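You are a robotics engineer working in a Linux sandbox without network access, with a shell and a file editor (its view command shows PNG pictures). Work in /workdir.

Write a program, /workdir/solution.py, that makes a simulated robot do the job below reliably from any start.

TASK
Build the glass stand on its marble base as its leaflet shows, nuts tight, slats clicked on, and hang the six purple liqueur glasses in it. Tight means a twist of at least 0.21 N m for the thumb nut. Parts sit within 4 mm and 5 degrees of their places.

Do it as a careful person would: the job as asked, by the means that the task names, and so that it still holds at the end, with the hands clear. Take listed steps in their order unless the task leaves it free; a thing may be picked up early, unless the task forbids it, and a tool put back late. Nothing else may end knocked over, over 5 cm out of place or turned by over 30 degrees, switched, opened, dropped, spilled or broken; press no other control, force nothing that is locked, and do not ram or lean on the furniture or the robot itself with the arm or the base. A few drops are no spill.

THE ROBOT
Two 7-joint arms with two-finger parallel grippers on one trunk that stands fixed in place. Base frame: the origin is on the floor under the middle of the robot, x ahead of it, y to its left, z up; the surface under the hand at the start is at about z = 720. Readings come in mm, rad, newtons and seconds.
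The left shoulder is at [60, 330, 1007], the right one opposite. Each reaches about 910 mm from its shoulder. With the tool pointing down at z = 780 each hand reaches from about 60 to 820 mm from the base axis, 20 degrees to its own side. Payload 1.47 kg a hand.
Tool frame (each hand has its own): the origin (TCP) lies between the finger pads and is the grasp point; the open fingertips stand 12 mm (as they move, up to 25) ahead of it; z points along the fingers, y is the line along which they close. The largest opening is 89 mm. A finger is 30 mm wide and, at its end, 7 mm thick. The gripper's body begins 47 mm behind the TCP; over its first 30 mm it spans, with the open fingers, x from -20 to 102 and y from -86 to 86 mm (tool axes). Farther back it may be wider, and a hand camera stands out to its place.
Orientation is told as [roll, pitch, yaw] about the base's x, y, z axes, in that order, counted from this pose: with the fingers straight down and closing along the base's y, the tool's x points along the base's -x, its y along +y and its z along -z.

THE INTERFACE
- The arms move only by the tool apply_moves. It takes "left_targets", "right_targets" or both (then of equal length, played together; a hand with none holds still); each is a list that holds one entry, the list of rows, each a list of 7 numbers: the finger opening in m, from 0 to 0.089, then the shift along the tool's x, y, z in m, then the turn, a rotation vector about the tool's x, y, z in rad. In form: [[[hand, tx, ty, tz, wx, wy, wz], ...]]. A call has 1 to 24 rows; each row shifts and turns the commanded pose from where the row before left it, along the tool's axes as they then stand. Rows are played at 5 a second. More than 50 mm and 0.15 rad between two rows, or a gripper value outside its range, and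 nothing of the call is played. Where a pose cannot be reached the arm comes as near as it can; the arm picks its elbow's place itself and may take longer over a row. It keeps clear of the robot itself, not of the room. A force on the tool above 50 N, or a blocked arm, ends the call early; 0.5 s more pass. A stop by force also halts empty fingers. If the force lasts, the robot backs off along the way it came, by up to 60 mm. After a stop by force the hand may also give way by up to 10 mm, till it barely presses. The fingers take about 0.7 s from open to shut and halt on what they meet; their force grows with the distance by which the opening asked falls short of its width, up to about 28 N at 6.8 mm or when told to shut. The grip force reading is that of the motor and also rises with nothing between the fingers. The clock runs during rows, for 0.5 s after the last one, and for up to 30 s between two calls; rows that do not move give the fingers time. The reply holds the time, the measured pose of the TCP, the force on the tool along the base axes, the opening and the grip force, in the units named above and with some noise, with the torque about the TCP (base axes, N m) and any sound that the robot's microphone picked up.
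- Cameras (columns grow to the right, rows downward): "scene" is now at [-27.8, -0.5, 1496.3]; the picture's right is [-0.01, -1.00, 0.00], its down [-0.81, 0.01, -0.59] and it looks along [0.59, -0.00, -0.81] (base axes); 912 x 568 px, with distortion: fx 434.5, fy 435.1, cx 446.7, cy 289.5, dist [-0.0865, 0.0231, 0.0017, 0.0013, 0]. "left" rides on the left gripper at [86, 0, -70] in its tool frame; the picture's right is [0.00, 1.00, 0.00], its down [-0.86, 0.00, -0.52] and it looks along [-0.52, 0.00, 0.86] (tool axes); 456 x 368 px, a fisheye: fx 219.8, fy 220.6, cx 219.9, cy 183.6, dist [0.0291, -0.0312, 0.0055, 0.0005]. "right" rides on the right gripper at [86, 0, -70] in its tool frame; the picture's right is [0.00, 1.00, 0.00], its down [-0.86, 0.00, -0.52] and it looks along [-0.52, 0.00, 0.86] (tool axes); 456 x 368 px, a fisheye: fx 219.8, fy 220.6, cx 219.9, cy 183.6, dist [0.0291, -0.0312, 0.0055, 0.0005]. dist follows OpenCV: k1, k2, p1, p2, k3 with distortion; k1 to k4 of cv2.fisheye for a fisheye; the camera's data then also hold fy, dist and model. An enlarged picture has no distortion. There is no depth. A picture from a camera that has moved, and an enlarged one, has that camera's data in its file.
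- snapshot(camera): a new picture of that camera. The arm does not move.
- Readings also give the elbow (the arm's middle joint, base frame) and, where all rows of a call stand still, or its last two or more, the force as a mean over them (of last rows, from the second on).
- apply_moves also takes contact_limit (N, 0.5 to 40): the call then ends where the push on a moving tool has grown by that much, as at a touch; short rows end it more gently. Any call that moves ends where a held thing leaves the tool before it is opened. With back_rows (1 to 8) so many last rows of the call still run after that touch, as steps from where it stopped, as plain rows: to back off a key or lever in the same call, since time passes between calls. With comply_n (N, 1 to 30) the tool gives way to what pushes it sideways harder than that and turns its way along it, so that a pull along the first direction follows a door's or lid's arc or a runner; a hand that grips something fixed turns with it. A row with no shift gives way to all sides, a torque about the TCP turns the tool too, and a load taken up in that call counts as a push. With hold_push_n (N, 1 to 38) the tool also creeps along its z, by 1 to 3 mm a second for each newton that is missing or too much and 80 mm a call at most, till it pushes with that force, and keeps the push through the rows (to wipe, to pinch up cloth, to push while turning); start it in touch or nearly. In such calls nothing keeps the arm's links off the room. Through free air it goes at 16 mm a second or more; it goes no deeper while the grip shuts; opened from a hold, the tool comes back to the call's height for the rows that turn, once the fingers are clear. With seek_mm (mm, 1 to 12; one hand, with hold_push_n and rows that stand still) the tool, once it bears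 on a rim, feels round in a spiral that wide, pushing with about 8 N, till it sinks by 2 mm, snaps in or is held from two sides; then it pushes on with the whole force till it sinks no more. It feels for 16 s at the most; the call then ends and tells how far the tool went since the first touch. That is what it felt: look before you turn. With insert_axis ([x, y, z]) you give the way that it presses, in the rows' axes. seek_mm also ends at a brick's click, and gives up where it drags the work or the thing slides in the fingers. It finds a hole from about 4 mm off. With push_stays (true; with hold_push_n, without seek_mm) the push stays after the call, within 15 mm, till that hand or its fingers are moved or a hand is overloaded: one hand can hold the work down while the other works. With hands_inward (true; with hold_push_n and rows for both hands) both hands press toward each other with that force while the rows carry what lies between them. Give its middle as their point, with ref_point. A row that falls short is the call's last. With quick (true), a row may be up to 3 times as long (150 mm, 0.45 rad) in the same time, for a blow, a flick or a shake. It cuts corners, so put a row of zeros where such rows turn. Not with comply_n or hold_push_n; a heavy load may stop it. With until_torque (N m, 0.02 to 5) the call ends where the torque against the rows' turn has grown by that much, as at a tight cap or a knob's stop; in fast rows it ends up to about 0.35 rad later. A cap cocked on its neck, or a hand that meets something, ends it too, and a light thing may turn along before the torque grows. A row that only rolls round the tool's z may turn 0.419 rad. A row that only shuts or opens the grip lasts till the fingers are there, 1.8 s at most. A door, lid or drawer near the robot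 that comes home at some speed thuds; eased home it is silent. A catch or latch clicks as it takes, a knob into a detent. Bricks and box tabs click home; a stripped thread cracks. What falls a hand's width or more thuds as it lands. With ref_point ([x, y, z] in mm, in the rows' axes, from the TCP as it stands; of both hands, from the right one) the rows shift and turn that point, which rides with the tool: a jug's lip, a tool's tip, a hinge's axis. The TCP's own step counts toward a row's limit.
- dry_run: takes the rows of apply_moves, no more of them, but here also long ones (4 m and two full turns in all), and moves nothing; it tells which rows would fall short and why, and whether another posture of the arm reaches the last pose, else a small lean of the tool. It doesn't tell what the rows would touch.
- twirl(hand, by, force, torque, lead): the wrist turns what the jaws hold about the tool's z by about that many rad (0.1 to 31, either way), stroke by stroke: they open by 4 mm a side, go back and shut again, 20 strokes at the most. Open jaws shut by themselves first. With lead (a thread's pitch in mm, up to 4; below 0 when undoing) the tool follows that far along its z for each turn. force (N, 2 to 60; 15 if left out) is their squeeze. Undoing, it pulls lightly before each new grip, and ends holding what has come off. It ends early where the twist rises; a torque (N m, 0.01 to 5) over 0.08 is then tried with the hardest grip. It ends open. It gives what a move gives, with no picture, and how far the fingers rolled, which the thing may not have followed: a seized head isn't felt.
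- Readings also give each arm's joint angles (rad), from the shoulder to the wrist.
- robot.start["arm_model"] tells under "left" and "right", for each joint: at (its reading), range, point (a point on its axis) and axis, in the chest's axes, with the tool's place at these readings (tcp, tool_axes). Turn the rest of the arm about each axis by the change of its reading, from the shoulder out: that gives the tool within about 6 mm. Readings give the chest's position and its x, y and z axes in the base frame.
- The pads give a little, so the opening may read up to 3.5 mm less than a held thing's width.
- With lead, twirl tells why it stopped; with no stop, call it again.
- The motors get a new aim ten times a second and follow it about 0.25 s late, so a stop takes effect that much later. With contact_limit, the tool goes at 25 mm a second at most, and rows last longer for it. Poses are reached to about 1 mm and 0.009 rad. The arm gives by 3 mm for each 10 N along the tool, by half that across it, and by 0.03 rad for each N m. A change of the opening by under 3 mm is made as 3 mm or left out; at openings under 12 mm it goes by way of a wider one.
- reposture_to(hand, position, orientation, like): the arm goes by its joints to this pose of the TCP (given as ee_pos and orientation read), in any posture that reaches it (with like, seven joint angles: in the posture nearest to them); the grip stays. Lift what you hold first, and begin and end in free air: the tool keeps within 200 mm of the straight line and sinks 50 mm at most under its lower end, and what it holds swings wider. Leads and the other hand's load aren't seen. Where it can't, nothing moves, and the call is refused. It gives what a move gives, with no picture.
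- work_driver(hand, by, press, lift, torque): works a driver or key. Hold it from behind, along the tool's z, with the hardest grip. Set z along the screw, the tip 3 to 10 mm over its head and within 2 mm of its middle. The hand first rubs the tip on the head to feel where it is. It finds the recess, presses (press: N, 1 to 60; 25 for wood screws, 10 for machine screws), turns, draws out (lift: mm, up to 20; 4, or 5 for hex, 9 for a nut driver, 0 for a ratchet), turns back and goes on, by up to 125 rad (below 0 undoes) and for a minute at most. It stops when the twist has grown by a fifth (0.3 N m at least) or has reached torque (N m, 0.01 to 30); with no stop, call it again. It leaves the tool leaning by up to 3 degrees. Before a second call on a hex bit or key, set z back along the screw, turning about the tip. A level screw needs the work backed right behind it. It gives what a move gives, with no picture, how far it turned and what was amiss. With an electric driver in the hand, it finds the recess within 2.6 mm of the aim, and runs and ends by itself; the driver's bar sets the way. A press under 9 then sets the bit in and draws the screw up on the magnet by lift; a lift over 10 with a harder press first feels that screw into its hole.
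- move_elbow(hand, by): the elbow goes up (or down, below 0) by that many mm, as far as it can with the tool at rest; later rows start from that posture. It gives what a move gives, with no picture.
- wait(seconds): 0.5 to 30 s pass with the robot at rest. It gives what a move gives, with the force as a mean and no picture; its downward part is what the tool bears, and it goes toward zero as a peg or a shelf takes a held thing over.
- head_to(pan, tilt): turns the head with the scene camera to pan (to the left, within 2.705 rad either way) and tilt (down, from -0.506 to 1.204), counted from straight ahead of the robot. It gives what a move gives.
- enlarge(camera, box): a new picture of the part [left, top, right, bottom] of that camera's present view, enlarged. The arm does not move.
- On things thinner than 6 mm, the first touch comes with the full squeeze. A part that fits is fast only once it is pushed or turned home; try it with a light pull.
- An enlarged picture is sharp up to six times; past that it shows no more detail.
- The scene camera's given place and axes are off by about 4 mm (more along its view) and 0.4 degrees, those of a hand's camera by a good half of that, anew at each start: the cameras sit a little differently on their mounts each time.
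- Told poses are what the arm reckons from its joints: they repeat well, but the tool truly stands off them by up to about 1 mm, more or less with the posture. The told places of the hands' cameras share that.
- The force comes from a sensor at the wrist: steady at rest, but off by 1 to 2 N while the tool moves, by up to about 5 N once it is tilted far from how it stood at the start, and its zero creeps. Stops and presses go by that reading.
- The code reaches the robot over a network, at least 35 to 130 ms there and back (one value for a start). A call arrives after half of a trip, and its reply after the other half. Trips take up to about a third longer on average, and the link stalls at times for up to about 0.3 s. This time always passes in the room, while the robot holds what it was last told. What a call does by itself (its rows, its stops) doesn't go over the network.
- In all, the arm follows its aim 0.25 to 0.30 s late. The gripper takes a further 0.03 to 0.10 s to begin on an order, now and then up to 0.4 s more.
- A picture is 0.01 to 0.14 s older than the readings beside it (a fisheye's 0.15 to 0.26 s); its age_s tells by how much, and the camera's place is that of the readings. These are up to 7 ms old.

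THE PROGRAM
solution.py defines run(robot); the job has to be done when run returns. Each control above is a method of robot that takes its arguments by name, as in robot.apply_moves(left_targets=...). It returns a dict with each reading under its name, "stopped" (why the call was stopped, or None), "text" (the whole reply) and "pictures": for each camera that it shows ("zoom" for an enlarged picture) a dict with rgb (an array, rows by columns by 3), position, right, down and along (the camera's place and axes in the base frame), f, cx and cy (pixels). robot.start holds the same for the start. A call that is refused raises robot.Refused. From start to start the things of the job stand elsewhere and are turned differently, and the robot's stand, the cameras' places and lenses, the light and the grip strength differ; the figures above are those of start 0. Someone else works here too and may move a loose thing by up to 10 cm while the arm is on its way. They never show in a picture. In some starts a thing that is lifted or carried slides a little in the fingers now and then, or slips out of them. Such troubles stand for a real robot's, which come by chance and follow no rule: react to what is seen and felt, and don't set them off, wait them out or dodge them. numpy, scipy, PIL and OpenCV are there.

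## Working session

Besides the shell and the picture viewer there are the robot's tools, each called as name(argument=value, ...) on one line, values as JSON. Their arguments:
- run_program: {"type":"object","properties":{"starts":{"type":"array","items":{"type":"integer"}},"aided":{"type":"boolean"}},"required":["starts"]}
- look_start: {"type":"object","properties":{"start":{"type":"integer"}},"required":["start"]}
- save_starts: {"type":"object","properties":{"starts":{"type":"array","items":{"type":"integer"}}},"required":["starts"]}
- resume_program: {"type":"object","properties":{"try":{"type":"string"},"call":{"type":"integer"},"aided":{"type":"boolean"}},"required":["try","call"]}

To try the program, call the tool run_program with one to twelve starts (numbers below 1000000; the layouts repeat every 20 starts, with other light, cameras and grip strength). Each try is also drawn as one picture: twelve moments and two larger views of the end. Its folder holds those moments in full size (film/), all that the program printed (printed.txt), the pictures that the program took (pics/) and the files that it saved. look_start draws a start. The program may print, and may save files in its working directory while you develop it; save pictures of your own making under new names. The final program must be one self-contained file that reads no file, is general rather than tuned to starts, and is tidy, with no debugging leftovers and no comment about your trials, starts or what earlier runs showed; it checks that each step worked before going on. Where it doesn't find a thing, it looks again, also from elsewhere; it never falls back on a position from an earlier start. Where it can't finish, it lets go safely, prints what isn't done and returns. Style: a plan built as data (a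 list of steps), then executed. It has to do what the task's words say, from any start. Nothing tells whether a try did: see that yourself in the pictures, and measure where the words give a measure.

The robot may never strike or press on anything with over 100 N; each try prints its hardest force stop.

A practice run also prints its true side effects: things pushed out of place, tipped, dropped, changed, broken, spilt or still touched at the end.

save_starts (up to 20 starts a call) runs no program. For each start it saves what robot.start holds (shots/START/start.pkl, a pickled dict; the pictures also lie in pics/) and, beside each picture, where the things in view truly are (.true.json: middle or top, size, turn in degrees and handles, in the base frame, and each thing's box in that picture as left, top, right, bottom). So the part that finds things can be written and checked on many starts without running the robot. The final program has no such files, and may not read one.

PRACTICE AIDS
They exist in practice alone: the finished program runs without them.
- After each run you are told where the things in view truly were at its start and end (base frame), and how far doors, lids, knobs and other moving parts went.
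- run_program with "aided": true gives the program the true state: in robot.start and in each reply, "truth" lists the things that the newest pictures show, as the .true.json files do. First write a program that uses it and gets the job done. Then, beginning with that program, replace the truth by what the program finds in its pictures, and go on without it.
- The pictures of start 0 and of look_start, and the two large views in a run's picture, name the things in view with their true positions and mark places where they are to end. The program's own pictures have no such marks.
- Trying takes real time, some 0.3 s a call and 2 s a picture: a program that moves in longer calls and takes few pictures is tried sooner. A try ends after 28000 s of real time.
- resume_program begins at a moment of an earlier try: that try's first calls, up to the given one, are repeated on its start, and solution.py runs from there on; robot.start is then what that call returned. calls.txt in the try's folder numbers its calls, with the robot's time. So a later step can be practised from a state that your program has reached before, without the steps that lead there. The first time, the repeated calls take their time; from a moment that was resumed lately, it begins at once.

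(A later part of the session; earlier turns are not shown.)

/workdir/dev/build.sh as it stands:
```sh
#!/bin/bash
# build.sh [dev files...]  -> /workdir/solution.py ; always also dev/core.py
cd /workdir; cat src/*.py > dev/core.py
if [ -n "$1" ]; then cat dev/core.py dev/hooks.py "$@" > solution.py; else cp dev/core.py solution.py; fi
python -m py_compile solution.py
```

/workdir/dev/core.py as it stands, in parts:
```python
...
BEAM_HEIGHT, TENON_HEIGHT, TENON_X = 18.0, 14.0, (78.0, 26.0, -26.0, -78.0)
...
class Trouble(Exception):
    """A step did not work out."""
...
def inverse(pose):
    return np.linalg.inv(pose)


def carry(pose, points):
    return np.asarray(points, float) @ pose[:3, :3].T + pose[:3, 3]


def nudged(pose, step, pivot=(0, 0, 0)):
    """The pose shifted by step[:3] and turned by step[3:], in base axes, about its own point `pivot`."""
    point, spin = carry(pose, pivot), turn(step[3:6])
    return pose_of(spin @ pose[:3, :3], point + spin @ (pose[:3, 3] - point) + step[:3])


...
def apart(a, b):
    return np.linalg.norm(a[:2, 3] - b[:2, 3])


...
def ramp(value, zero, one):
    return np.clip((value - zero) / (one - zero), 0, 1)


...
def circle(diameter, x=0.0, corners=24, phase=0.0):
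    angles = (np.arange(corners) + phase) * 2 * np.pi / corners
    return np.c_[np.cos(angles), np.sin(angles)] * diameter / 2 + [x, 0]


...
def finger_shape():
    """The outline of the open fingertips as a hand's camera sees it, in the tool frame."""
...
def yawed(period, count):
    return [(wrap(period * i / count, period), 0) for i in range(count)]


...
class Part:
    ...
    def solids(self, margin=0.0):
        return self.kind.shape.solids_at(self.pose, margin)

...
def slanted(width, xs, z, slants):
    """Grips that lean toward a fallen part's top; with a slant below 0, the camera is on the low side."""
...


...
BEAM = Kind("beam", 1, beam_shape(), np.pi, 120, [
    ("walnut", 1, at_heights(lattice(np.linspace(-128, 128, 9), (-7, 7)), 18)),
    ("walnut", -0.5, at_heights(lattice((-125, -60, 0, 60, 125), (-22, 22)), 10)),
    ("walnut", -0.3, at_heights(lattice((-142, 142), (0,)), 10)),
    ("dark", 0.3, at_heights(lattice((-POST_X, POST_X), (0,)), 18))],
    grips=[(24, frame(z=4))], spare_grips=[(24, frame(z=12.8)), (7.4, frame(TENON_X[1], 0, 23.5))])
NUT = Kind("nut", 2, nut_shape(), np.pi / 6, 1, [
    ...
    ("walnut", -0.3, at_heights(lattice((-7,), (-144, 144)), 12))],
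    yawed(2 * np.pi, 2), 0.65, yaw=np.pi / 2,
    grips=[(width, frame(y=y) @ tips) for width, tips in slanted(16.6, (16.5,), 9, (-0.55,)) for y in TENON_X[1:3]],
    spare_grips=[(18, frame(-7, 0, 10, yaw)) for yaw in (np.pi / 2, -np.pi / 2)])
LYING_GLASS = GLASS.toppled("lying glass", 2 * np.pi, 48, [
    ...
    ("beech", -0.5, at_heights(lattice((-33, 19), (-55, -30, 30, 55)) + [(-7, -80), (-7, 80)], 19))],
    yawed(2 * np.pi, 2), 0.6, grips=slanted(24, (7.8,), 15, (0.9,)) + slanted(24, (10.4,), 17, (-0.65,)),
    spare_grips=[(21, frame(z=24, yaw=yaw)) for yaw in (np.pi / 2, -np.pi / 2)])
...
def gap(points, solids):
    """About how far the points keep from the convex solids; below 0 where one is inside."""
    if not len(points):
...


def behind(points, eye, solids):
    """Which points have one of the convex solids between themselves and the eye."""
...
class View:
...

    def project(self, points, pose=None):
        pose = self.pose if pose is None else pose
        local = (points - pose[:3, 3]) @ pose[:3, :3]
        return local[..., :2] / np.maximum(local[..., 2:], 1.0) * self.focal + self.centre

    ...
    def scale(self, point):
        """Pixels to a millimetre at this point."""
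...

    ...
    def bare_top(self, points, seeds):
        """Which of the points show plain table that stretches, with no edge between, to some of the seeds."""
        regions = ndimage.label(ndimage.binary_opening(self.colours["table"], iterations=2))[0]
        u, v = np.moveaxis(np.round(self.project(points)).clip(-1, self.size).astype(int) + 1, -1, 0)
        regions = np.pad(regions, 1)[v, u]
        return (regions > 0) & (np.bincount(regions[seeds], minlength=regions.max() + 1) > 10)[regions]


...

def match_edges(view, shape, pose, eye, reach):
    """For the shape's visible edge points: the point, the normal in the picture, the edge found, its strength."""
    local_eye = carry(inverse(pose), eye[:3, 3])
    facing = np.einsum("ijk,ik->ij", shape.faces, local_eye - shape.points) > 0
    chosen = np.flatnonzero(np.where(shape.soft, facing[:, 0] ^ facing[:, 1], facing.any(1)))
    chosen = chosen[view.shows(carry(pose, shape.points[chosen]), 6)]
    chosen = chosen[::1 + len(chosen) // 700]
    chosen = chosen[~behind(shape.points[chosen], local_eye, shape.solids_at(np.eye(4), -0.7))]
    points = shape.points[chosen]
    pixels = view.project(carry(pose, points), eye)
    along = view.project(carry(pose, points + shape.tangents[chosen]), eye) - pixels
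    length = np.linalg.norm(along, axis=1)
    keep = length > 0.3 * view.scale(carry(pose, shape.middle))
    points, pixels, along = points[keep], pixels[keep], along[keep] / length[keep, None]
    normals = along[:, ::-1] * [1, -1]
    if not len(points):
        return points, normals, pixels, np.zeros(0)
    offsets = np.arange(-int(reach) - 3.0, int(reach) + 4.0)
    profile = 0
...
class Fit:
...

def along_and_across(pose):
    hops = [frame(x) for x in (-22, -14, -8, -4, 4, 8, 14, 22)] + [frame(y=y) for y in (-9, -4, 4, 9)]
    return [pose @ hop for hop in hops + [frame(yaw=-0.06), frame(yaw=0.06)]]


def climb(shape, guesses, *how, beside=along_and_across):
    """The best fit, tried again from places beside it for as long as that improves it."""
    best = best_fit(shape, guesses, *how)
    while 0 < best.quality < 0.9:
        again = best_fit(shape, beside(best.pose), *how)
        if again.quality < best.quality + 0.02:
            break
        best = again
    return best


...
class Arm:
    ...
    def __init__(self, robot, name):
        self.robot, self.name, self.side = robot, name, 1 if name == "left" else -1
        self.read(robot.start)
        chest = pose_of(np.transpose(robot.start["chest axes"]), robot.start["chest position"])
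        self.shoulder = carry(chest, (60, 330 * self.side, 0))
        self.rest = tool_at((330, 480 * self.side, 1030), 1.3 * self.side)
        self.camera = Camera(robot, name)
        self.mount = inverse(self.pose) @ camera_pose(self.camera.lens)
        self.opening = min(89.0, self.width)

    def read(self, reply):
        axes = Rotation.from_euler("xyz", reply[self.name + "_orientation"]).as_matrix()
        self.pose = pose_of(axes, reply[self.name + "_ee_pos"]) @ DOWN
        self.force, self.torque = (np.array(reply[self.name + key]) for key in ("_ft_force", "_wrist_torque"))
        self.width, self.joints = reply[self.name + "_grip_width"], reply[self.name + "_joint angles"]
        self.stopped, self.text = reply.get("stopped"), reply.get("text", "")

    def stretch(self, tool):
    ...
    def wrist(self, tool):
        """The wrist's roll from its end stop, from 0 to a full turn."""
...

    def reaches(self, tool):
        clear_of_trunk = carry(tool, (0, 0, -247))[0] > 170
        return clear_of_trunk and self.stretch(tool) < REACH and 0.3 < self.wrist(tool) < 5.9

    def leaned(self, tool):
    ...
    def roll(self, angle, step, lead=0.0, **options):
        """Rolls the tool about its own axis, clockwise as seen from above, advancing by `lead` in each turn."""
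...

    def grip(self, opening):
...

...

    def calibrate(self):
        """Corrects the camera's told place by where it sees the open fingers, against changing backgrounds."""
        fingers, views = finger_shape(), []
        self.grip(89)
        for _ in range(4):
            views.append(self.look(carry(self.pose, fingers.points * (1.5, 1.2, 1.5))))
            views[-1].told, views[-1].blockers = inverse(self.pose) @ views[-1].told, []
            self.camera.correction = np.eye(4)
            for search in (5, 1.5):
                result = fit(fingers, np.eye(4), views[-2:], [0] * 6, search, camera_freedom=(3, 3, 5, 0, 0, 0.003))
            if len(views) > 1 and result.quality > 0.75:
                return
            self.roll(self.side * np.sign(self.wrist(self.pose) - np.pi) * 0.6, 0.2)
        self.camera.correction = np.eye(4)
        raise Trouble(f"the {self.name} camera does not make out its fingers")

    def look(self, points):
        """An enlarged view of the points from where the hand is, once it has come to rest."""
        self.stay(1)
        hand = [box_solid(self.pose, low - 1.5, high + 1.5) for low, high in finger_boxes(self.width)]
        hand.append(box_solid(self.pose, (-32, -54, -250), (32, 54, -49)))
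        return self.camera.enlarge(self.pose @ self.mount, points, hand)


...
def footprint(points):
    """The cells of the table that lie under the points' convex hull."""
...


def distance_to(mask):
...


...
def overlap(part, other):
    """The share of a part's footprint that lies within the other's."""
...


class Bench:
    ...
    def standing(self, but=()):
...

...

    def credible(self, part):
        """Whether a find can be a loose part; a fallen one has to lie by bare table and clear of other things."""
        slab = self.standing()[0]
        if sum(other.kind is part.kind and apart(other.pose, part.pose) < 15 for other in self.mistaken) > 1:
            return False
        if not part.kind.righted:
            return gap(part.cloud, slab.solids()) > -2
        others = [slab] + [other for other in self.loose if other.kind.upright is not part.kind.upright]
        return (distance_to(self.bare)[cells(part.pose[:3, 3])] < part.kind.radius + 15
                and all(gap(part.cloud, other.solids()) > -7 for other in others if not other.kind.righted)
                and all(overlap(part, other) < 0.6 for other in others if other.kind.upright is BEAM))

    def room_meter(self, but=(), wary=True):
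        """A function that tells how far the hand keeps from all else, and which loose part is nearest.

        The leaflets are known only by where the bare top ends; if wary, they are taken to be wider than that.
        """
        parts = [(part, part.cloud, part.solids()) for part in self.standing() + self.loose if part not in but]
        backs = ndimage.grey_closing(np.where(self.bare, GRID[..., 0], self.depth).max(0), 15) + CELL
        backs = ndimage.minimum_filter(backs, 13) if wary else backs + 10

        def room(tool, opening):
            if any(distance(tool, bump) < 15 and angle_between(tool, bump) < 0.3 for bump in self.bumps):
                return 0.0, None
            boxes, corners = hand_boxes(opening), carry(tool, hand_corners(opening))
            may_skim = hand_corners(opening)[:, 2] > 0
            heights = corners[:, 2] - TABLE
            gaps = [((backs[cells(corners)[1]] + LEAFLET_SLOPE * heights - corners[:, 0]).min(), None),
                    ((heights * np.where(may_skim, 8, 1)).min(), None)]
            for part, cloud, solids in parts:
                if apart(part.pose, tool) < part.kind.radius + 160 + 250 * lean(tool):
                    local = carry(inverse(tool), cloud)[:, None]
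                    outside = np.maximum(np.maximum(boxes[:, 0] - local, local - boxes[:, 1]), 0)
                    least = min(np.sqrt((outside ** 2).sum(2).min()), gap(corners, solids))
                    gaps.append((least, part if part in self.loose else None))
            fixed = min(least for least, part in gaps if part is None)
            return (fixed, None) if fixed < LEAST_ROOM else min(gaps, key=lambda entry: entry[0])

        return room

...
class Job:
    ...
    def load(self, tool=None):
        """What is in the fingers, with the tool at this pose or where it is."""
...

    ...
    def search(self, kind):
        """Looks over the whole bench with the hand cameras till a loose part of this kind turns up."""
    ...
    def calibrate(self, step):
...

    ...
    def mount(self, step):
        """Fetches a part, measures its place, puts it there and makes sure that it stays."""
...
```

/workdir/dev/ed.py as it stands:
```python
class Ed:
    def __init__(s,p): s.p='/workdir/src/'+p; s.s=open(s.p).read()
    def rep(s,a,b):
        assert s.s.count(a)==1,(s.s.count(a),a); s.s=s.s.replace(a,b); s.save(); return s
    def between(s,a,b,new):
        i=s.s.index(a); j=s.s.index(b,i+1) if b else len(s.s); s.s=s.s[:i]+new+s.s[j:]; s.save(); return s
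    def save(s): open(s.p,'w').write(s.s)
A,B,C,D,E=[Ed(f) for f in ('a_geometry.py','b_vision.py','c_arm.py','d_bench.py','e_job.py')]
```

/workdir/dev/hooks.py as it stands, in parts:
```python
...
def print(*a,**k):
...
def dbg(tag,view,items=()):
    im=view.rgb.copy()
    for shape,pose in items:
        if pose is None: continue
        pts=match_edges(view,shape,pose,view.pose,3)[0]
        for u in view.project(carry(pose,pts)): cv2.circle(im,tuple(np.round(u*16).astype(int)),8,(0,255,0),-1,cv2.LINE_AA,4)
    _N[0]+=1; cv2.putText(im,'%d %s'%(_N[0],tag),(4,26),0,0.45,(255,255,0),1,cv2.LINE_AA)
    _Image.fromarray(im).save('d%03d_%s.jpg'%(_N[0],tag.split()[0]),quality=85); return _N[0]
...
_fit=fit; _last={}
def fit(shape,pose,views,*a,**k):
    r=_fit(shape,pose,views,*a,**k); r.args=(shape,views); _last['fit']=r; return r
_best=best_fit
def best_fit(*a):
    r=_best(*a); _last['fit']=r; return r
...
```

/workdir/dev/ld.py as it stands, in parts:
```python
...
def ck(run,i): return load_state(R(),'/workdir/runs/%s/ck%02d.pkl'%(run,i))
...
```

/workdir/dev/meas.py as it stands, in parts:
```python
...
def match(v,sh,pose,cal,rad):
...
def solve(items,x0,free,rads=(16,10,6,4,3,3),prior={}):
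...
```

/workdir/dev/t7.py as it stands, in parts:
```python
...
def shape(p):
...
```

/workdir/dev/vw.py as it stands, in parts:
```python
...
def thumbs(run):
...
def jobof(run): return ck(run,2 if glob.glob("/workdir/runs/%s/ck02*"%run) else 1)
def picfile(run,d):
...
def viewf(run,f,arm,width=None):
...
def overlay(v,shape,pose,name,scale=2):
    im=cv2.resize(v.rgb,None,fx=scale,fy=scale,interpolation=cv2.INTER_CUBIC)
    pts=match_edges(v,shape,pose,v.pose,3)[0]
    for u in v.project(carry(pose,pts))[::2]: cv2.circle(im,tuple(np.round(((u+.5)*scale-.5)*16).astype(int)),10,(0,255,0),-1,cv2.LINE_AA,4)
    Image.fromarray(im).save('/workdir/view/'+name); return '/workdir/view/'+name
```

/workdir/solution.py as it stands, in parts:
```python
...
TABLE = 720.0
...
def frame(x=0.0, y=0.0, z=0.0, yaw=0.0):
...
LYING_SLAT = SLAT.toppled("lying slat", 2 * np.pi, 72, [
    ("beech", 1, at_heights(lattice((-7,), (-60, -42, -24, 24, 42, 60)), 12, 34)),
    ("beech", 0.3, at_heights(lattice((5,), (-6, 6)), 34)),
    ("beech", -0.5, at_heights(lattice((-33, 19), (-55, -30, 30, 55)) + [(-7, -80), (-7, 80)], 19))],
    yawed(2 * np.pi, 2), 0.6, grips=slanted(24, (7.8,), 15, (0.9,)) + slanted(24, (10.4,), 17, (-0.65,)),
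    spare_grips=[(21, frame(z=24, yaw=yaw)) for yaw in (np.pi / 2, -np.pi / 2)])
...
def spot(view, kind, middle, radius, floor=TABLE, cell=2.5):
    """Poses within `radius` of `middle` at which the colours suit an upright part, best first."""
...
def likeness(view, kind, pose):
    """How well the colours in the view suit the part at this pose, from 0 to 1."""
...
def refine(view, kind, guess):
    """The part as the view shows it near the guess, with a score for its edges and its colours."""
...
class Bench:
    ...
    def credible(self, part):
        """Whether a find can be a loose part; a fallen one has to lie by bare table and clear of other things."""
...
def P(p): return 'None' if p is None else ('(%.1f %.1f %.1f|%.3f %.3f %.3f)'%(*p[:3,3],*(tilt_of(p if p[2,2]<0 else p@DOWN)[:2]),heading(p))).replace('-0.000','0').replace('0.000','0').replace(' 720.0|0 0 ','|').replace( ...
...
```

```bash
cd /workdir; cat > dev/t26.py <<'EOF'
import re,glob,numpy as np,collections,sys
D=collections.defaultdict(list)
for f in sorted(glob.glob('/workdir/runs/0[23]*/log.txt')):
    if int(f.split('/')[3][:3])<int(sys.argv[1]): continue
    L=open(f).read().split('\n'); upd=''
    for i,l in enumerate(L):
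        if l.startswith('   update'): upd=l
        m=re.match(r'   grasp (\w+) ([a-z ]+) \(([-\d.]+) ([-\d.]+)',l)
        if not m: continue
        code=''.join(w[0] for w in m[2].split()); fq=None
        for k,x,y,q in re.findall(r' (\w+)\^?\((-?\d+),(-?\d+)\)(\d+)',upd):
            if k==code and abs(int(x)-float(m[3]))<2 and abs(int(y)-float(m[4]))<2: fq=int(q)
        cq=hq=None
        for n in L[i+1:i+14]:
            if n.startswith('   close'): cq=int(100*float(re.search(r' q([\d.]+)',n)[1]))
            if n.startswith('   hold'): hq=0 if 'does not' in n else int(100*float(re.search(r' q([\d.]+)',n)[1]))
            if n.startswith('   grasped'): break
        if cq is not None: D[m[2]].append((cq,fq,hq))
for k,v in D.items():
    v.sort(key=lambda e:e[0])
    print(k,len(v),'\n  held:',' '.join('%s/%s/%s'%e for e in [e for e in v if e[2] is not None][:12]),'\n  not :',' '.join('%s/%s'%e[:2] for e in [e for e in v if e[2] is None][-22:]),'\n  find q of held:',sorted(e[1] for e in v if e[2] and e[1])[:12])
EOF
python dev/t26.py 26; W=170 dev/lf.sh 033_start174 2 2 'ls' | tail -n +10 | head -14
```

```text
post 171 
  held: 55/92/92 56/86/93 56/89/95 57/87/90 57/None/92 59/86/94 59/87/77 60/65/97 60/61/93 61/85/93 61/85/92 61/86/90 
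  not : 72/87 73/70 77/88 
  find q of held: [58, 59, 60, 61, 61, 62, 62, 62, 62, 63, 63, 63]
beam 109 
  held: 79/85/87 82/None/84 83/95/86 85/87/80 85/91/78 86/88/80 87/89/83 87/89/90 87/88/78 87/93/87 88/87/84 88/93/80 
  not : 23/56 25/61 25/59 25/61 26/62 28/91 28/89 28/57 28/58 28/61 28/60 30/57 31/56 32/60 46/57 51/59 54/57 55/55 59/92 71/76 72/91 73/93 
  find q of held: [75, 78, 83, 84, 85, 85, 87, 87, 88, 88, 88, 88]
nut 146 
  held: 91/91/100 92/83/86 92/89/88 93/87/100 93/85/100 93/84/93 93/83/84 94/82/99 94/84/99 94/90/96 94/89/100 94/88/100 
  not : 14/92 16/84 18/86 23/86 23/83 33/85 95/88 96/91 97/85 99/91 99/83 99/94 100/95 
  find q of held: [55, 80, 81, 82, 82, 82, 82, 82, 83, 83, 83, 83]
slat 191 
  held: 43/92/91 77/95/95 78/86/90 83/96/88 83/None/98 84/95/83 84/94/92 84/92/90 87/86/88 87/95/96 87/95/82 87/96/92 
  not : 9/96 16/94 28/55 95/92 
  find q of held: [56, 62, 66, 67, 71, 73, 74, 74, 75, 75, 75, 75]
glass 269 
  held: 59/73/74 62/64/67 63/57/77 64/79/77 65/69/84 66/73/76 66/80/77 67/67/67 67/73/71 69/73/73 69/78/81 70/71/79 
  not :  
  find q of held: [56, 57, 59, 61, 62, 63, 63, 63, 63, 64, 64, 64]
lying post 35 
  held: 47/100/0 63/96/86 66/None/74 69/97/62 69/76/0 76/None/81 76/60/65 78/None/91 78/94/68 79/None/90 79/90/73 80/None/79 
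  not : 22/60 42/99 47/None 67/93 73/93 81/None 84/98 88/98 91/99 
  find q of held: [60, 88, 90, 92, 94, 95, 96, 96, 97, 97, 97, 98]
lying glass 9 
  held: 44/None/0 56/None/79 70/None/68 80/None/79 82/None/66 86/None/71 
  not : 39/None 64/None 74/None 
  find q of held: []
upturned nut 9 
  held: 63/None/60 65/None/60 79/72/80 80/None/83 80/74/81 80/73/85 81/73/81 92/72/93 
  not : 69/None 
  find q of held: [72, 72, 73, 73, 74]
lying nut 4 
  held: 85/78/87 97/None/100 99/None/97 99/83/100 
  not :  
  find q of held: [78, 83]
lying beam 20 
  held: 80/70/71 81/84/77 83/85/77 85/84/90 86/85/82 87/94/84 87/85/81 88/79/84 88/87/82 90/85/85 91/84/87 92/84/87 
  not : 34/67 37/65 39/66 40/65 41/65 42/66 87/98 
  find q of held: [70, 79, 84, 84, 84, 84, 85, 85, 85, 85, 86, 87]
lying slat 8 
  held: 45/64/0 66/92/88 80/82/80 85/77/80 85/86/94 90/89/90 
  not : 31/61 74/100 
  find q of held: [77, 82, 86, 89, 92]
   put down  (630.5 -460.4 798.8|-.004 0 3.136)
   topple slat [(29, None)]
   grasp right slat (630.0 -460.0|3.142) tool (612.3 -460.0 755.9|0 -0.921 3.142) room 29.0 play 9 wrist 2.91
   close (630.0 -460.0|3.142) -> (628.5 -460.7|3.136) q0.83 d15
   hold  (-17.8 0.3 35.3|-.005 -0.916 3.140) -> (-18.1 0.2 35.3|-.005 -0.917 3.141) q0.98 d16
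   hold  (1.8 0.2 44.0|-.004 0.654 3.141) -> (1.4 0.4 44.1|-.006 0.629 3.140) q0.89 d18
      #77  cont=2.5 [622.4, -489.1, 755.8] F [0.2, 0.0, 0.7] w 24.0 | row 8 (right hand): TOUCH |
   put down  (635.5 -465.7 792.5|-0.544 0.317 -2.095)
TOPPLED lying slat
   topple beam [(15, 'slat'), (18, 'slat'), (0, 'glass')]
   grasp right beam (450.6 -139.4|0.125) tool (427.0 -160.7 765.5|1.013 0.127 -1.446) room 15.0 play 9 wrist 1.88
   close (450.6 -139.4|0.125) -> (451.8 -139.6|0.121) q0.85 d19
   hold  (-29.5 25.6 39.3|-.001 -1.021 1.575) -> (-29.4 25.7 39.4|-.002 -1.020 1.575) q0.78 d20
   hold  (-9.5 25.7 41.3|-.002 0.551 3.141) -> (-9.2 25.8 41.5|-.001 0.551 3.140) q0.89 d22
```

```bash
cd /workdir; W=170 dev/lf.sh 033_start168 6 8 '(l|u)?n' | egrep -v "hold |#.*(cont=4|unti|hold)" | head -34; echo ====; W=170 dev/lf.sh 033_start162 5 5 'l?b' | grep -B8 -A3 "Trying.*lying beam slipped" ; grep -B1 -A1 "^   cal" runs/033_start162/log.txt | cut -c1-150 | grep cal
```

```text
STEP 6 set the far nut on its stud  call 523 t 1622 real 4860
   upd d120 n(288,235)87* n(624,269)89
   grasp left nut (288.0 235.2|0.149) tool (288.0 235.2 750.6|0 0 0.673) room 4.8 play 9 wrist 1.07
   close (288.0 235.2|0.149) -> (289.5 235.3|0.169) q1.00 d121
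DROP nut hover at [567.  71. 903.] stand [118.  -0. 183.]
   aim the nut slipped out of the fingers (449.4 69.4|0.018) -> (449.4 69.4|0.018) q0.70 d[125]
Trying to set the far nut on its stud: the nut slipped out of the fingers.
   upd d128 ln(745,-28)63* ln(726,84)61* n(623,267)89*
   upd d129 ln(742,53)67* ln(745,-28)65* ln(726,84)61 n(623,267)92*
   upd d130 ln(745,-28)64* ln(742,53)62* ln(726,84)61 n(623,267)91*
   LODGED False (2.1 0.7 4.9|-.004 -.001 .018) q0.50 d[131, 132]
   upd d133 ln(745,-28)64 ln(742,53)62 ln(726,84)61 n(624,265)86*
   upd d134 ln(745,-28)64 ln(742,53)62 ln(726,84)61 n(623,265)95*
   grasp left nut (623.2 265.4|0.105) tool (623.2 265.4 750.6|0 0 2.199) room 4.0 play 9 wrist 2.31
   close (623.2 265.4|0.105) -> (623.8 266.0|0.100) q0.99 d135
   aim  (449.3 69.6|0.014) -> (449.5 69.9|0.014) q0.13 d[140]
   seated  (568.5 70.6 917.1|-.004 -.005 0.541) home (567.2 70.5 910.7|0.005 -.010 0.537)
STEP 7 tighten the far nut  call 602 t 1770 real 5048
   measure (567.5 71.6 870.0|0 0 .014) -> (568.7 73.1 869.5|0.008 .001 -0.140) q0.60 d[142]
STEP 8 set the near nut on its stud  call 662 t 1897 real 5207
   LODGED False (-1.9 -2.1 1.0|0.389 -.062 -.006) q0.26 d[143, 144]
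   SET ASIDE lying nut (725.6 83.7 721.9|-0.696 -.077 -1.360)
   upd d145 ln(726,84)61
   upd d146
   SEARCH nut
Trying to set the near nut on its stud: no loose nut is to be seen.
   upd d159 ln(746,-30)60*
   upd d160 ln(746,51)63* ln(746,-30)61*
   upd d161 ln(746,-30)64* ln(746,51)63
   LODGED False (3.5 1.5 13.4|-.054 0.308 .011) q0.21 d[162, 163]
   upd d164 ln(864,-52)64* ln(746,-30)64
   SET ASIDE lying nut (863.9 -51.6 720.5|-0.137 0.109 -2.243)
   upd d166 ln(862,-28)60* ln(864,-52)64 ln(746,-30)64
   grasp right lying nut (863.9 -51.6 720.5|-0.137 0.109 -2.243) tool (848.7 -70.8 750.8|0.802 -0.638 -2.243) room 5.2 play 9 wrist 2.56
====
   upd d87 lb(446,173)89*
   LODGED False (0.4 -0.3 16.9|-0.133 -.009 -.006) q0.50 d[88, 89]
   upd d90 lb(448,174)86*
   SET ASIDE lying beam (448.3 174.4|-1.667)
   upd d92 lb(449,176)96*
   grasp left lying beam (449.1 175.5|-1.670) tool (421.0 155.8 759.3|0.100 -.010 1.472) room 3.2 play 9 wrist 1.92
   close (449.1 175.5|-1.670) -> (447.8 174.7|-1.668) q0.87 d94
   grasped the lying beam slipped out of the fingers w 25.2
Trying to lay the beam on the studs: the lying beam slipped out of the fingers.
   upd d97 lb(447,176)87*
   LODGED False (0.5 -0.9 16.9|-0.134 -.003 -.004) q0.50 d[100, 101]
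   upd d102 lb(448,176)84*
   cal q0.50 d[1, 2] [0. 0. 0.] [0. 0. 0.]
   cal q0.64 d[8, 9] [0. 0. 0.] [0. 0. 0.]
   cal q0.94 d[15, 16] [ 4.4  -0.03  3.44] [0.   0.   0.82]
   cal q0.98 d[17, 18] [ 0.9  -1.11 -4.69] [ 0.    0.   -0.46]
STEP 1 find the kit  call 61 t 80 real 150
```

```bash
cd /workdir; awk '/^STEP 13/{f=1} f' runs/033_start174/log.txt | grep -n "SEARCH\|update" | sed -n 5,18p | cut -c1-24 | tr '\n' ' '; python dev/mo.py 4 33/174:189,193 33/168:131,128 33/162:1,2,9
```

```text
11:   update d179 g(421, 13:   SEARCH slat 14:   update d180 g(545, 15:   update d181 g(545, 16:   update d182 g(545, 17:   update d183 g(545, 18:   update d184 g(455, 19:   update d185 g(455, 20:   update d186 g(546, 21:   update d187 g(546, 22:   update d188 g(546, 23:   update d189 g(546, 27:   update d192 g(457, 28:   update d193 g(370, 
```

View /tmp/m.png

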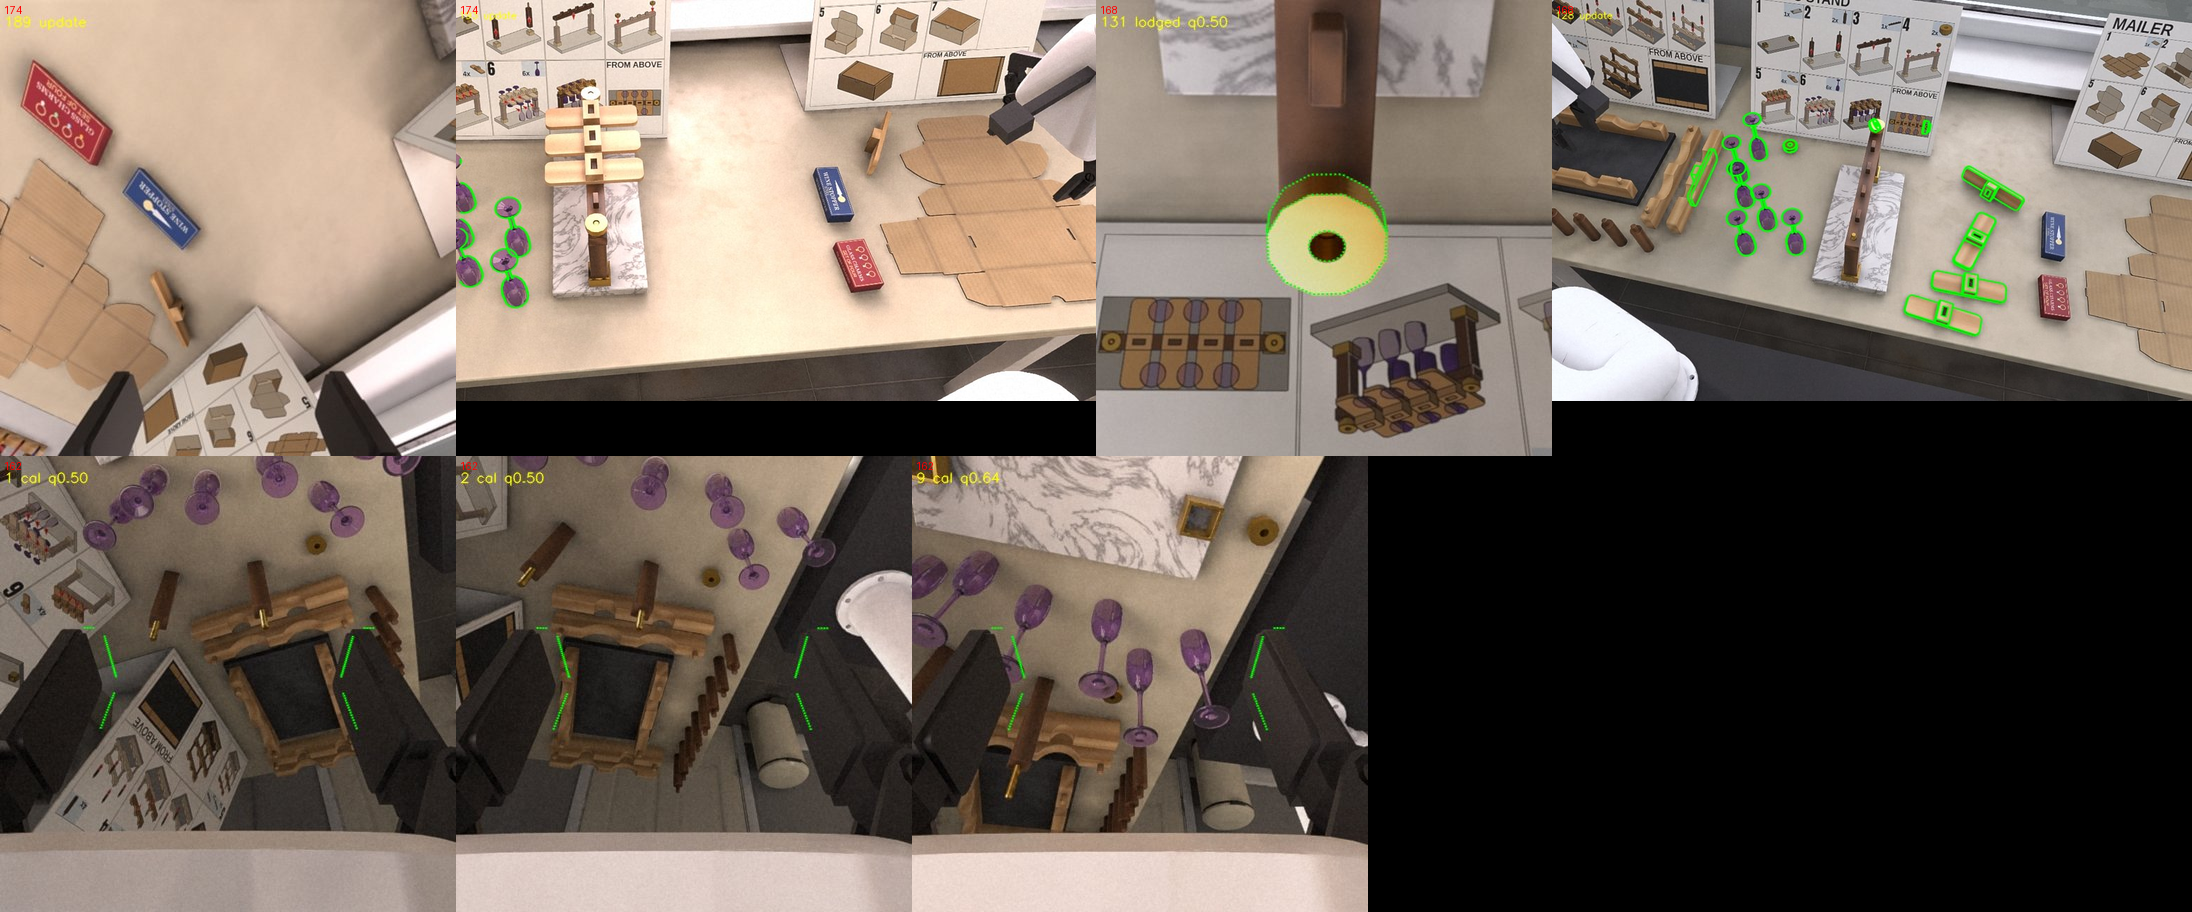

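```bash
cd /workdir/dev; cat > t27.py <<'EOF'
from vw import *
import solution as S
run='033_start174'; job=ck(run,13)
f=picfile(run,189); v,_=viewf(run,f,'right',89)
print(f)
for rad,mid in ((190,(620,-395)),(60,(635,-480))):
    gs=spot(v,LYING_SLAT,mid,rad)
    print(rad,[(P(g),round(likeness(v,LYING_SLAT,g),2),round(refine(v,LYING_SLAT,g).quality,2)) for g in gs])
best=max((refine(v,LYING_SLAT,frame(x,y,TABLE,a)) for x in range(590,641,10) for y in range(-530,-489,8) for a in (-2.1,)),key=lambda p:p.quality)
print(P(best.pose),best.quality,likeness(v,LYING_SLAT,best.pose),job.bench.credible(best),job.bench.dropped and [k.name for k in job.bench.dropped])
EOF
python t27.py | sed 's/np.float..//g'; cat /workdir/runs/033_start171/printed.txt | head -3; W=170 ./lf.sh 033_start171 2 6 'zz' | egrep "#|STEP" | egrep -v "TOUCH|hold=" | head
```

```text
/workdir/runs/033_start174/pics/959_zoom.png
190 [('(522.5 -567.5|-1.658)', (0.81), (0.35)), ('(532.5 -570.0|-1.571)', (0.8), (0.39)), ('(430.0 -507.5|0.960)', (0.77), (0.17)), ('(460.0 -530.0|-2.618)', (0.81), (0.23)), ('(437.5 -555.0|-1.745)', (0.77), (0.39)), ('(430.0 -527.5|3.142)', (0.77), (0.24)), ('(435.0 -537.5|1.484)', (0.78), (0.18)), ('(440.0 -570.0|-1.396)', (0.75), (0.31)), ('(605.0 -515.0|1.047)', (0.76), (0.57)), ('(487.5 -565.0|0.785)', (0.73), (0.14)), ('(475.0 -542.5|0.785)', (0.73), (0.2))]
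60 [('(605.0 -515.0|1.047)', (0.76), (0.57)), ('(575.0 -540.0|-2.705)', (0.74), (0.24)), ('(585.0 -505.0|-2.269)', (0.56), (0.28)), ('(647.5 -540.0|-1.833)', (0.5), (0.27))]
(609.3 -510.1|1.047) 0.73055613 0.7018172 True ['slat', 'nut', 'beam']
TOPPLED lying slat
TOPPLED lying beam
DROP post hover at [564. 121. 785.] stand [118.   1.  65.]
STEP 2 bring the base within reach  call 20 t 20 real 86
STEP 3 stand the far post in its socket  call 79 t 186 real 672
STEP 4 stand the near post in its socket  call 157 t 373 real 1292
STEP 5 lay the beam on the studs  call 207 t 469 real 1512
STEP 6 set the far nut on its stud  call 293 t 745 real 2337
      #360   [329.6, 480.1, 1030.7] F [-0.2, 0.2, 0.2] w 18.8 | row 10 (left hand): the held thing left the tool | heard: thud, thud
      #361   [330.0, 480.0, 1030.6] F [0.1, 0.2, -0.1] w 36.8 |  | heard: thud, thud
```

```bash
cd /workdir; python - <<'EOF'
import re,glob,collections
M=collections.defaultdict(list);H=collections.defaultdict(list)
for f in sorted(glob.glob('/workdir/runs/0[23]*/log.txt')):
    if int(f.split('/')[3][:3]) not in (26,28,31,33): continue
    for l in open(f):
        m=re.match(r'   grasp (\w+) ([a-z ]+) ',l)
        if m: k=m[2]
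        if l.startswith('   measure'): M[k].append(int(100*float(re.search(r' q([\d.]+)',l)[1])))
        if l.startswith('   hold  ('): H[k].append(int(100*float(re.search(r' q([\d.]+)',l)[1])))
for k in H: print(k,'measure',sorted(M[k])[:6],'hold',sorted(H[k])[:6])
EOF
cp -r src data/src033; cat > /tmp/e.py <<'EOF'
from ed import *
A.rep('''    yawed(2 * np.pi, 2), 0.65, yaw=np.pi / 2,
''','''    sure=0.65, yaw=np.pi / 2,
''')
A.rep('''    spare_grips=[(18, frame(-7, 0, 10, yaw)) for yaw in (np.pi / 2, -np.pi / 2)])''','''    spare_grips=[(32, frame(0, y, 4, yaw)) for y, yaw in product(TENON_X[1:3], (np.pi / 2, -np.pi / 2))])''')
A.rep('''    yawed(2 * np.pi, 2), 0.6, grips=slanted(24, (7.8,)''','''    sure=0.6, grips=slanted(24, (7.8,)''')
A.rep('''    grips=[(24, frame(z=4))], spare_grips''','''    sure=0.64, grips=[(24, frame(z=4))], spare_grips''')
B.rep('''        regions = np.pad(regions, 1)[v, u]
''','''        regions, eye = np.pad(regions, 1)[v, u], self.pose[:3, 3]
        regions[np.linalg.norm(points - eye, axis=-1) > 2.2 * (eye[2] - TABLE)] = 0
        regions[regions > 0] *= ~behind(points[regions > 0], eye, self.blockers)
''')
B.between('def fit(shape','def best_fit','''def fit(shape, pose, views, freedom, search=3.0, axes=np.eye(3), pivot=None):
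    """Moves the shape till its edges lie on those in the views.

    `freedom` is the spread expected of its shift and of its turn about `pivot`, along `axes`; `search` is how far,
    in mm, edges are first looked for.
    """
    modes, pivot = np.diag(freedom)[np.flatnonzero(freedom)], shape.middle if pivot is None else pivot
    scales = [view.scale(carry(pose, shape.middle)) for view in views]

    def moved(values):
        step = values @ modes
        return nudged(pose, np.r_[axes @ step[:3], axes @ step[3:]], pivot)

    def misses(at, matches):
        return np.concatenate([((view.project(carry(at, points)) - found) * normals).sum(1)
                               for view, (points, normals, found, _) in zip(views, matches)])

    values, units = np.zeros(len(modes)), np.eye(len(modes))
    for share in (1.0, 0.7, 0.45, 0.25, 0.12, 0.0):
        now, reaches = moved(values), [max(2.0, 0.4 * scale, share * search * scale) for scale in scales]
        matches = [match_edges(view, shape, now, reach) for view, reach in zip(views, reaches)]
        strength = np.concatenate([match[3] for match in matches])
        counts = np.array([len(match[3]) for match in matches])
        reach, say = np.repeat(reaches, counts), np.repeat(np.minimum(1, 150 / (counts + 1)), counts)
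        if len(strength) < 12:
            return Fit(pose, 0.0)
        miss = misses(now, matches)
        slopes = np.array([misses(moved(values + 0.01 * unit), matches) - miss for unit in units]).T / 0.01
        step = np.zeros(len(modes))
        for _ in range(4):
            weight = say * strength / (1 + ((miss + slopes @ step) / (0.4 * reach)) ** 2) / (1.0 + reach) ** 2
            step = np.linalg.solve(slopes.T @ (slopes * weight[:, None]) + units, -slopes.T @ (weight * miss) - values)
        values = values + step
    quality = (strength * ramp(np.abs(miss + slopes @ step), 0.75 * reach, 0.4 * reach)).mean()
    return Fit(moved(values), float(quality))


''')
B.rep('''    def project(self, points, pose=None):
        pose = self.pose if pose is None else pose
''','''    def project(self, points):
        pose = self.pose
''')
B.rep('def match_edges(view, shape, pose, eye, reach):','def match_edges(view, shape, pose, reach):')
B.rep('carry(inverse(pose), eye[:3, 3])','carry(inverse(pose), view.pose[:3, 3])')
B.rep('view.project(carry(pose, points), eye)\n','view.project(carry(pose, points))\n')
B.rep('shape.tangents[chosen]), eye) - pixels','shape.tangents[chosen])) - pixels')
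B.between('def along_and_across','def climb','''def along_and_across(pose):
    """Poses beside this one, also turned a little or end for end."""
    hops = [frame(*way * length) for way, length in product(circle(2, corners=4), (4, 8, 14, 22))]
    return [pose @ hop for hop in hops + [frame(yaw=-0.06), frame(yaw=0.06), frame(-14, yaw=np.pi)]]


''')
C.between('    def calibrate(self','    def look(self','''    def calibrate(self):
        """Corrects the camera's told place by where it sees the open fingers, against changing backgrounds."""
        fingers, views, freedom = finger_shape(), [], (3, 3, 5, 0, 0, 0.003)
        axes, eye = self.mount[:3, :3], self.mount[:3, 3]
        guesses = [frame(*axes @ shift) for shift in product((0, -3.5, 3.5), repeat=3)]
        self.camera.correction = np.eye(4)
        self.grip(89)
        for _ in range(4):
            views.append(self.look(carry(self.pose, fingers.points * (1.5, 1.2, 1.5))))
            views[-1].told, views[-1].blockers = inverse(self.pose) @ views[-1].told, []
            result = best_fit(fingers, guesses, views[-2:], freedom, 3, axes, eye)
            result = fit(fingers, result.pose, views[-2:], freedom, 1.5, axes, eye)
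            if len(views) > 1 and result.quality > 0.75:
                self.camera.correction = inverse(result.pose @ self.mount) @ self.mount
                return
            self.roll(self.side * np.sign(self.wrist(self.pose) - np.pi) * 0.6, 0.2)
        raise Trouble(f"the {self.name} camera does not make out its fingers")

''')
C.rep('''        clear_of_trunk = carry(tool, (0, 0, -247))[0] > 170
        return clear_of_trunk and self.stretch''','''        clear_of_trunk = carry(tool, (0, 0, -247))[0] > 170
        clear_of_shoulder = np.linalg.norm((carry(tool, (0, 0, -340)) - self.shoulder)[:2]) > 175
        return clear_of_trunk and clear_of_shoulder and self.stretch''')
C.rep('''        self.stopped, self.text = reply.get("stopped"), reply.get("text", "")
''','''        self.stopped = reply.get("stopped")
        self.clicked |= "snap" in reply.get("text", "")
''')
C.rep('''        self.read(robot.start)
''','''        self.clicked = False   # whether the part in the fingers has been heard to click home
        self.read(robot.start)
''')
D.between('    def credible(self','    def room_meter','''    def credible(self, part):
        """Whether a find can be a loose part. A fallen one lies clear of other things, most likely on bare table."""
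        slab = self.standing()[0]
        if sum(other.kind is part.kind and apart(other.pose, part.pose) < 15 for other in self.mistaken) > 1:
            return False
        if not part.kind.righted:
            return gap(part.cloud, slab.solids()) > -2
        others = [slab] + [other for other in self.loose if other.kind.upright is not part.kind.upright]
        return (part.quality > part.kind.sure + 0.15 * ramp(distance_to(self.bare)[footprint(part.cloud)].mean(), 3, 15)
                and all(gap(part.cloud, other.solids()) > -7 for other in others if not other.kind.righted)
                and all(overlap(part, other) < 0.6 for other in others if other.kind.upright is BEAM))

''')
EOF
cd dev; PYTHONPATH=. python /tmp/e.py; cd ..; sed -i 's/match_edges(view,shape,pose,view.pose,3)/match_edges(view,shape,pose,3)/' dev/hooks.py; sed -i 's/match_edges(v,shape,pose,v.pose,3)/match_edges(v,shape,pose,3)/' dev/vw.py; dev/build.sh dev/none.py
cat > dev/t28.py <<'EOF'
# replays the camera calibration on the first pictures of a run
from vw import *
import os,copy as cp
for d in sorted(glob.glob('/workdir/runs/033_*')):
    run=os.path.basename(d); fs=thumbs(run)[0][:16]; job=jobof(run); out=[]
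    for arm in job.arms:
        mine=[]
        for f in fs:
            j=json.load(open(f[:-3]+'json'))
            if j['position'][2]<1400 and (j['position'][1]>-100)==(arm.side>0): mine.append(f)
        old=arm.camera.correction; cam=cp.copy(arm.camera); cam.correction=np.eye(4); views=[]
        for f in mine[:2]:
            v,tool=viewf(run,f,arm.name); v.camera=cam; v.told=arm.mount; views.append(v)
        fingers,freedom=finger_shape(),(3,3,5,0,0,.003); axes,eye=arm.mount[:3,:3],arm.mount[:3,3]
        r=best_fit(fingers,[frame(*axes@s) for s in product((0,-3.5,3.5),repeat=3)],views,freedom,3,axes,eye)
        r=fit(fingers,r.pose,views,freedom,1.5,axes,eye); new=inverse(r.pose@arm.mount)@arm.mount
        out.append('%s d%s q%.2f'%(old[:3,3].round(1),(new-old)[:3,3].round(1),r.quality))
    print(run[-3:],*out)
EOF
cd dev; python t28.py
```

```text
post measure [64, 66, 66, 69, 69, 70] hold [56, 60, 72, 74, 74, 74]
beam measure [88, 88, 89, 90, 90, 90] hold [76, 78, 78, 78, 79, 80]
nut measure [60, 96, 97, 97, 97, 97] hold [59, 84, 84, 84, 86, 91]
slat measure [90, 90, 90, 91, 91, 92] hold [76, 78, 80, 80, 81, 81]
glass measure [67, 69, 70, 71, 71, 71] hold [66, 68, 70, 71, 71, 71]
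upturned nut measure [] hold [83, 93, 94]
lying beam measure [] hold [64, 71, 75, 75, 76, 77]
lying slat measure [] hold [80, 80, 80, 88, 88, 88]
161 [-0.7 -3.4 -2.9] d[-0.2  0.2  0.1] q0.99 [-1.2 -0.9  0. ] d[ 0.2 -0.1  0.1] q0.99Traceback (most recent call last):
  File "/workdir/dev/t28.py", line 15, in <module>
    r=best_fit(fingers,[frame(*axes@s) for s in product((0,-3.5,3.5),repeat=3)],views,freedom,3,axes,eye)
  File "sol", line 1833, in best_fit
  File "sol", line 680, in best_fit
  File "sol", line 680, in <genexpr>
  File "sol", line 1830, in fit
  File "sol", line 663, in fit
ValueError: need at least one array to concatenate
```

```bash
cd /workdir/dev; sed -i 's/        old=arm.camera.correction;/        if not mine: continue\n        old=arm.camera.correction;/' t28.py; python t28.py
```

```text
161 [-0.7 -3.4 -2.9] d[-0.2  0.2  0.1] q0.99 [-1.2 -0.9  0. ] d[ 0.2 -0.1  0.1] q0.99
162 [ 4.4 -0.   3.4] d[0.2 0.1 0.4] q0.95
163 [ 0.1 -1.2  3.6] d[ 0.1  0.1 -0. ] q0.97 [ 2.1 -0.6 -2.3] d[ 0.1  0.  -0.3] q0.97
164 [ 1.2  0.2 -4.3] d[ 0.   0.2 -0.1] q0.93 [ 0.4 -0.4  4.5] d[-3.5 -0.9 -4.9] q0.40
165 [ 1.5 -2.  -2.9] d[0.2 0.  0. ] q0.98 [ 2.  -2.6  0.5] d[-0.1  0.1  0. ] q1.00
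166 [-0.7  1.3 -1.6] d[ 0.1 -0.  -0.1] q0.99 [-0.7  1.4 -1.2] d[ 0.  -0.  -0.2] q1.00
167 [3.1 1.  4.5] d[0.1 0.1 0.1] q0.97 [ 0.4 -1.2 -1.2] d[0.1 0.  0. ] q0.99
168 [-0.1  0.2 -2. ] d[-0.1 -0.2 -0.2] q0.97 [ 1.8  1.  -1. ] d[ 0.1 -0.  -0.2] q0.55
169 [-2.   2.1 -1.3] d[0.1 0.  0.1] q0.92 [ 3.  -1.8  1.1] d[ 0.2  0.  -0.2] q0.99
171 [ 1.4  1.  -4.2] d[ 0.1  0.1 -0. ] q0.94 [2.2 1.  1.8] d[-0.1  0.  -0. ] q0.50
173 [-1.1 -0.  -3.7] d[0.1 0.  0. ] q0.99 [ 3.9 -0.5  0.4] d[-8.7 -5.3 -6.6] q0.28
174 [ 2.2 -0.7  5.6] d[ 0.1 -0.1 -0. ] q0.95 [0.4 0.7 4.6] d[ 0.1 -0.1 -0. ] q0.99
```

```bash
cd /workdir/dev; grep -m2 enlarge ../runs/033_start164/calls.txt | cut -c1-150; python - <<'EOF'
s=open('t28.py').read()
s=s.replace("""            j=json.load(open(f[:-3]+'json'))
            if j['position'][2]<1400 and (j['position'][1]>-100)==(arm.side>0): mine.append(f)
""","""            if arm.name in [l for l in open(d+'/calls.txt') if 'enlarge' in l][fs.index(f)]: mine.append(f)
""")
open('t28.py','w').write(s)
EOF
python t28.py | awk '{print $1,$(NF-4),$(NF-3),$(NF-2),$(NF-1),$NF}' | tr '\n' ';'
```

```text
3 1.8 s enlarge
6 4.1 s enlargeawk: cmd. line:1: (FILENAME=- FNR=1) fatal: attempt to access field -3
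```

```bash
cd /workdir/dev; cat ../runs/033_start164/pics/003_zoom.json | tr -d ' \n' | cut -c1-400; echo; python - <<'EOF'
s=open('t28.py').read()
s=s.replace("""            if arm.name in [l for l in open(d+'/calls.txt') if 'enlarge' in l][fs.index(f)]: mine.append(f)
""","""            p=np.array(json.load(open(f[:-3]+'json'))['position']); p0=np.array(json.load(open(d+'/pics/000_%s.json'%arm.name))['position'])
            if mine or np.linalg.norm(p-p0)<8: mine.append(f)
""")
s=s.replace("fs=thumbs(run)[0][:16]","fs=sorted(glob.glob(d+'/pics/0??_zoom.png'))")
open('t28.py','w').write(s)
EOF
python t28.py | sed 's/\[[^]]*\] d/d/g' | tr '\n' ';'
```

```text
{"position":[346.6,325.7,1134.5],"right":[-0.0011,1.0,-0.0005],"down":[0.8533,0.0013,0.5215],"along":[0.5215,0.0001,-0.8533],"f":298.6,"cx":226.7,"cy":117.5,"age_s":0.186}

161 d[-0.2  0.2  0.1] q0.99 d[ 0.2 -0.1  0.1] q0.99;162 d[0.2 0.1 0.4] q0.95 d[ 0.2 -0.   0.1] q0.97;163 d[ 0.1  0.1 -0. ] q0.97 d[ 0.1  0.  -0.3] q0.97;164 d[ 0.   0.2 -0.1] q0.93 d[ 0.1 -0.1  0.1] q0.99;165 d[0.2 0.  0. ] q0.98 d[-0.1  0.1  0. ] q1.00;166 d[ 0.1 -0.  -0.1] q0.99 d[ 0.  -0.  -0.2] q1.00;167 d[0.1 0.1 0.1] q0.97 d[0.1 0.  0. ] q0.99;168 d[-0.1 -0.2 -0.2] q0.97 d[ 0.1  0.  -0.1] q1.00;169 d[0.1 0.  0.1] q0.92 d[ 0.2  0.  -0.2] q0.99;171 d[ 0.1  0.1 -0. ] q0.94 d[-0.1  0.  -0. ] q0.98;173 d[0.1 0.  0. ] q0.99 d[ 0.  -0.1  0. ] q0.99;174 d[ 0.1 -0.1 -0. ] q0.95 d[ 0.1 -0.1 -0. ] q0.99;
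```

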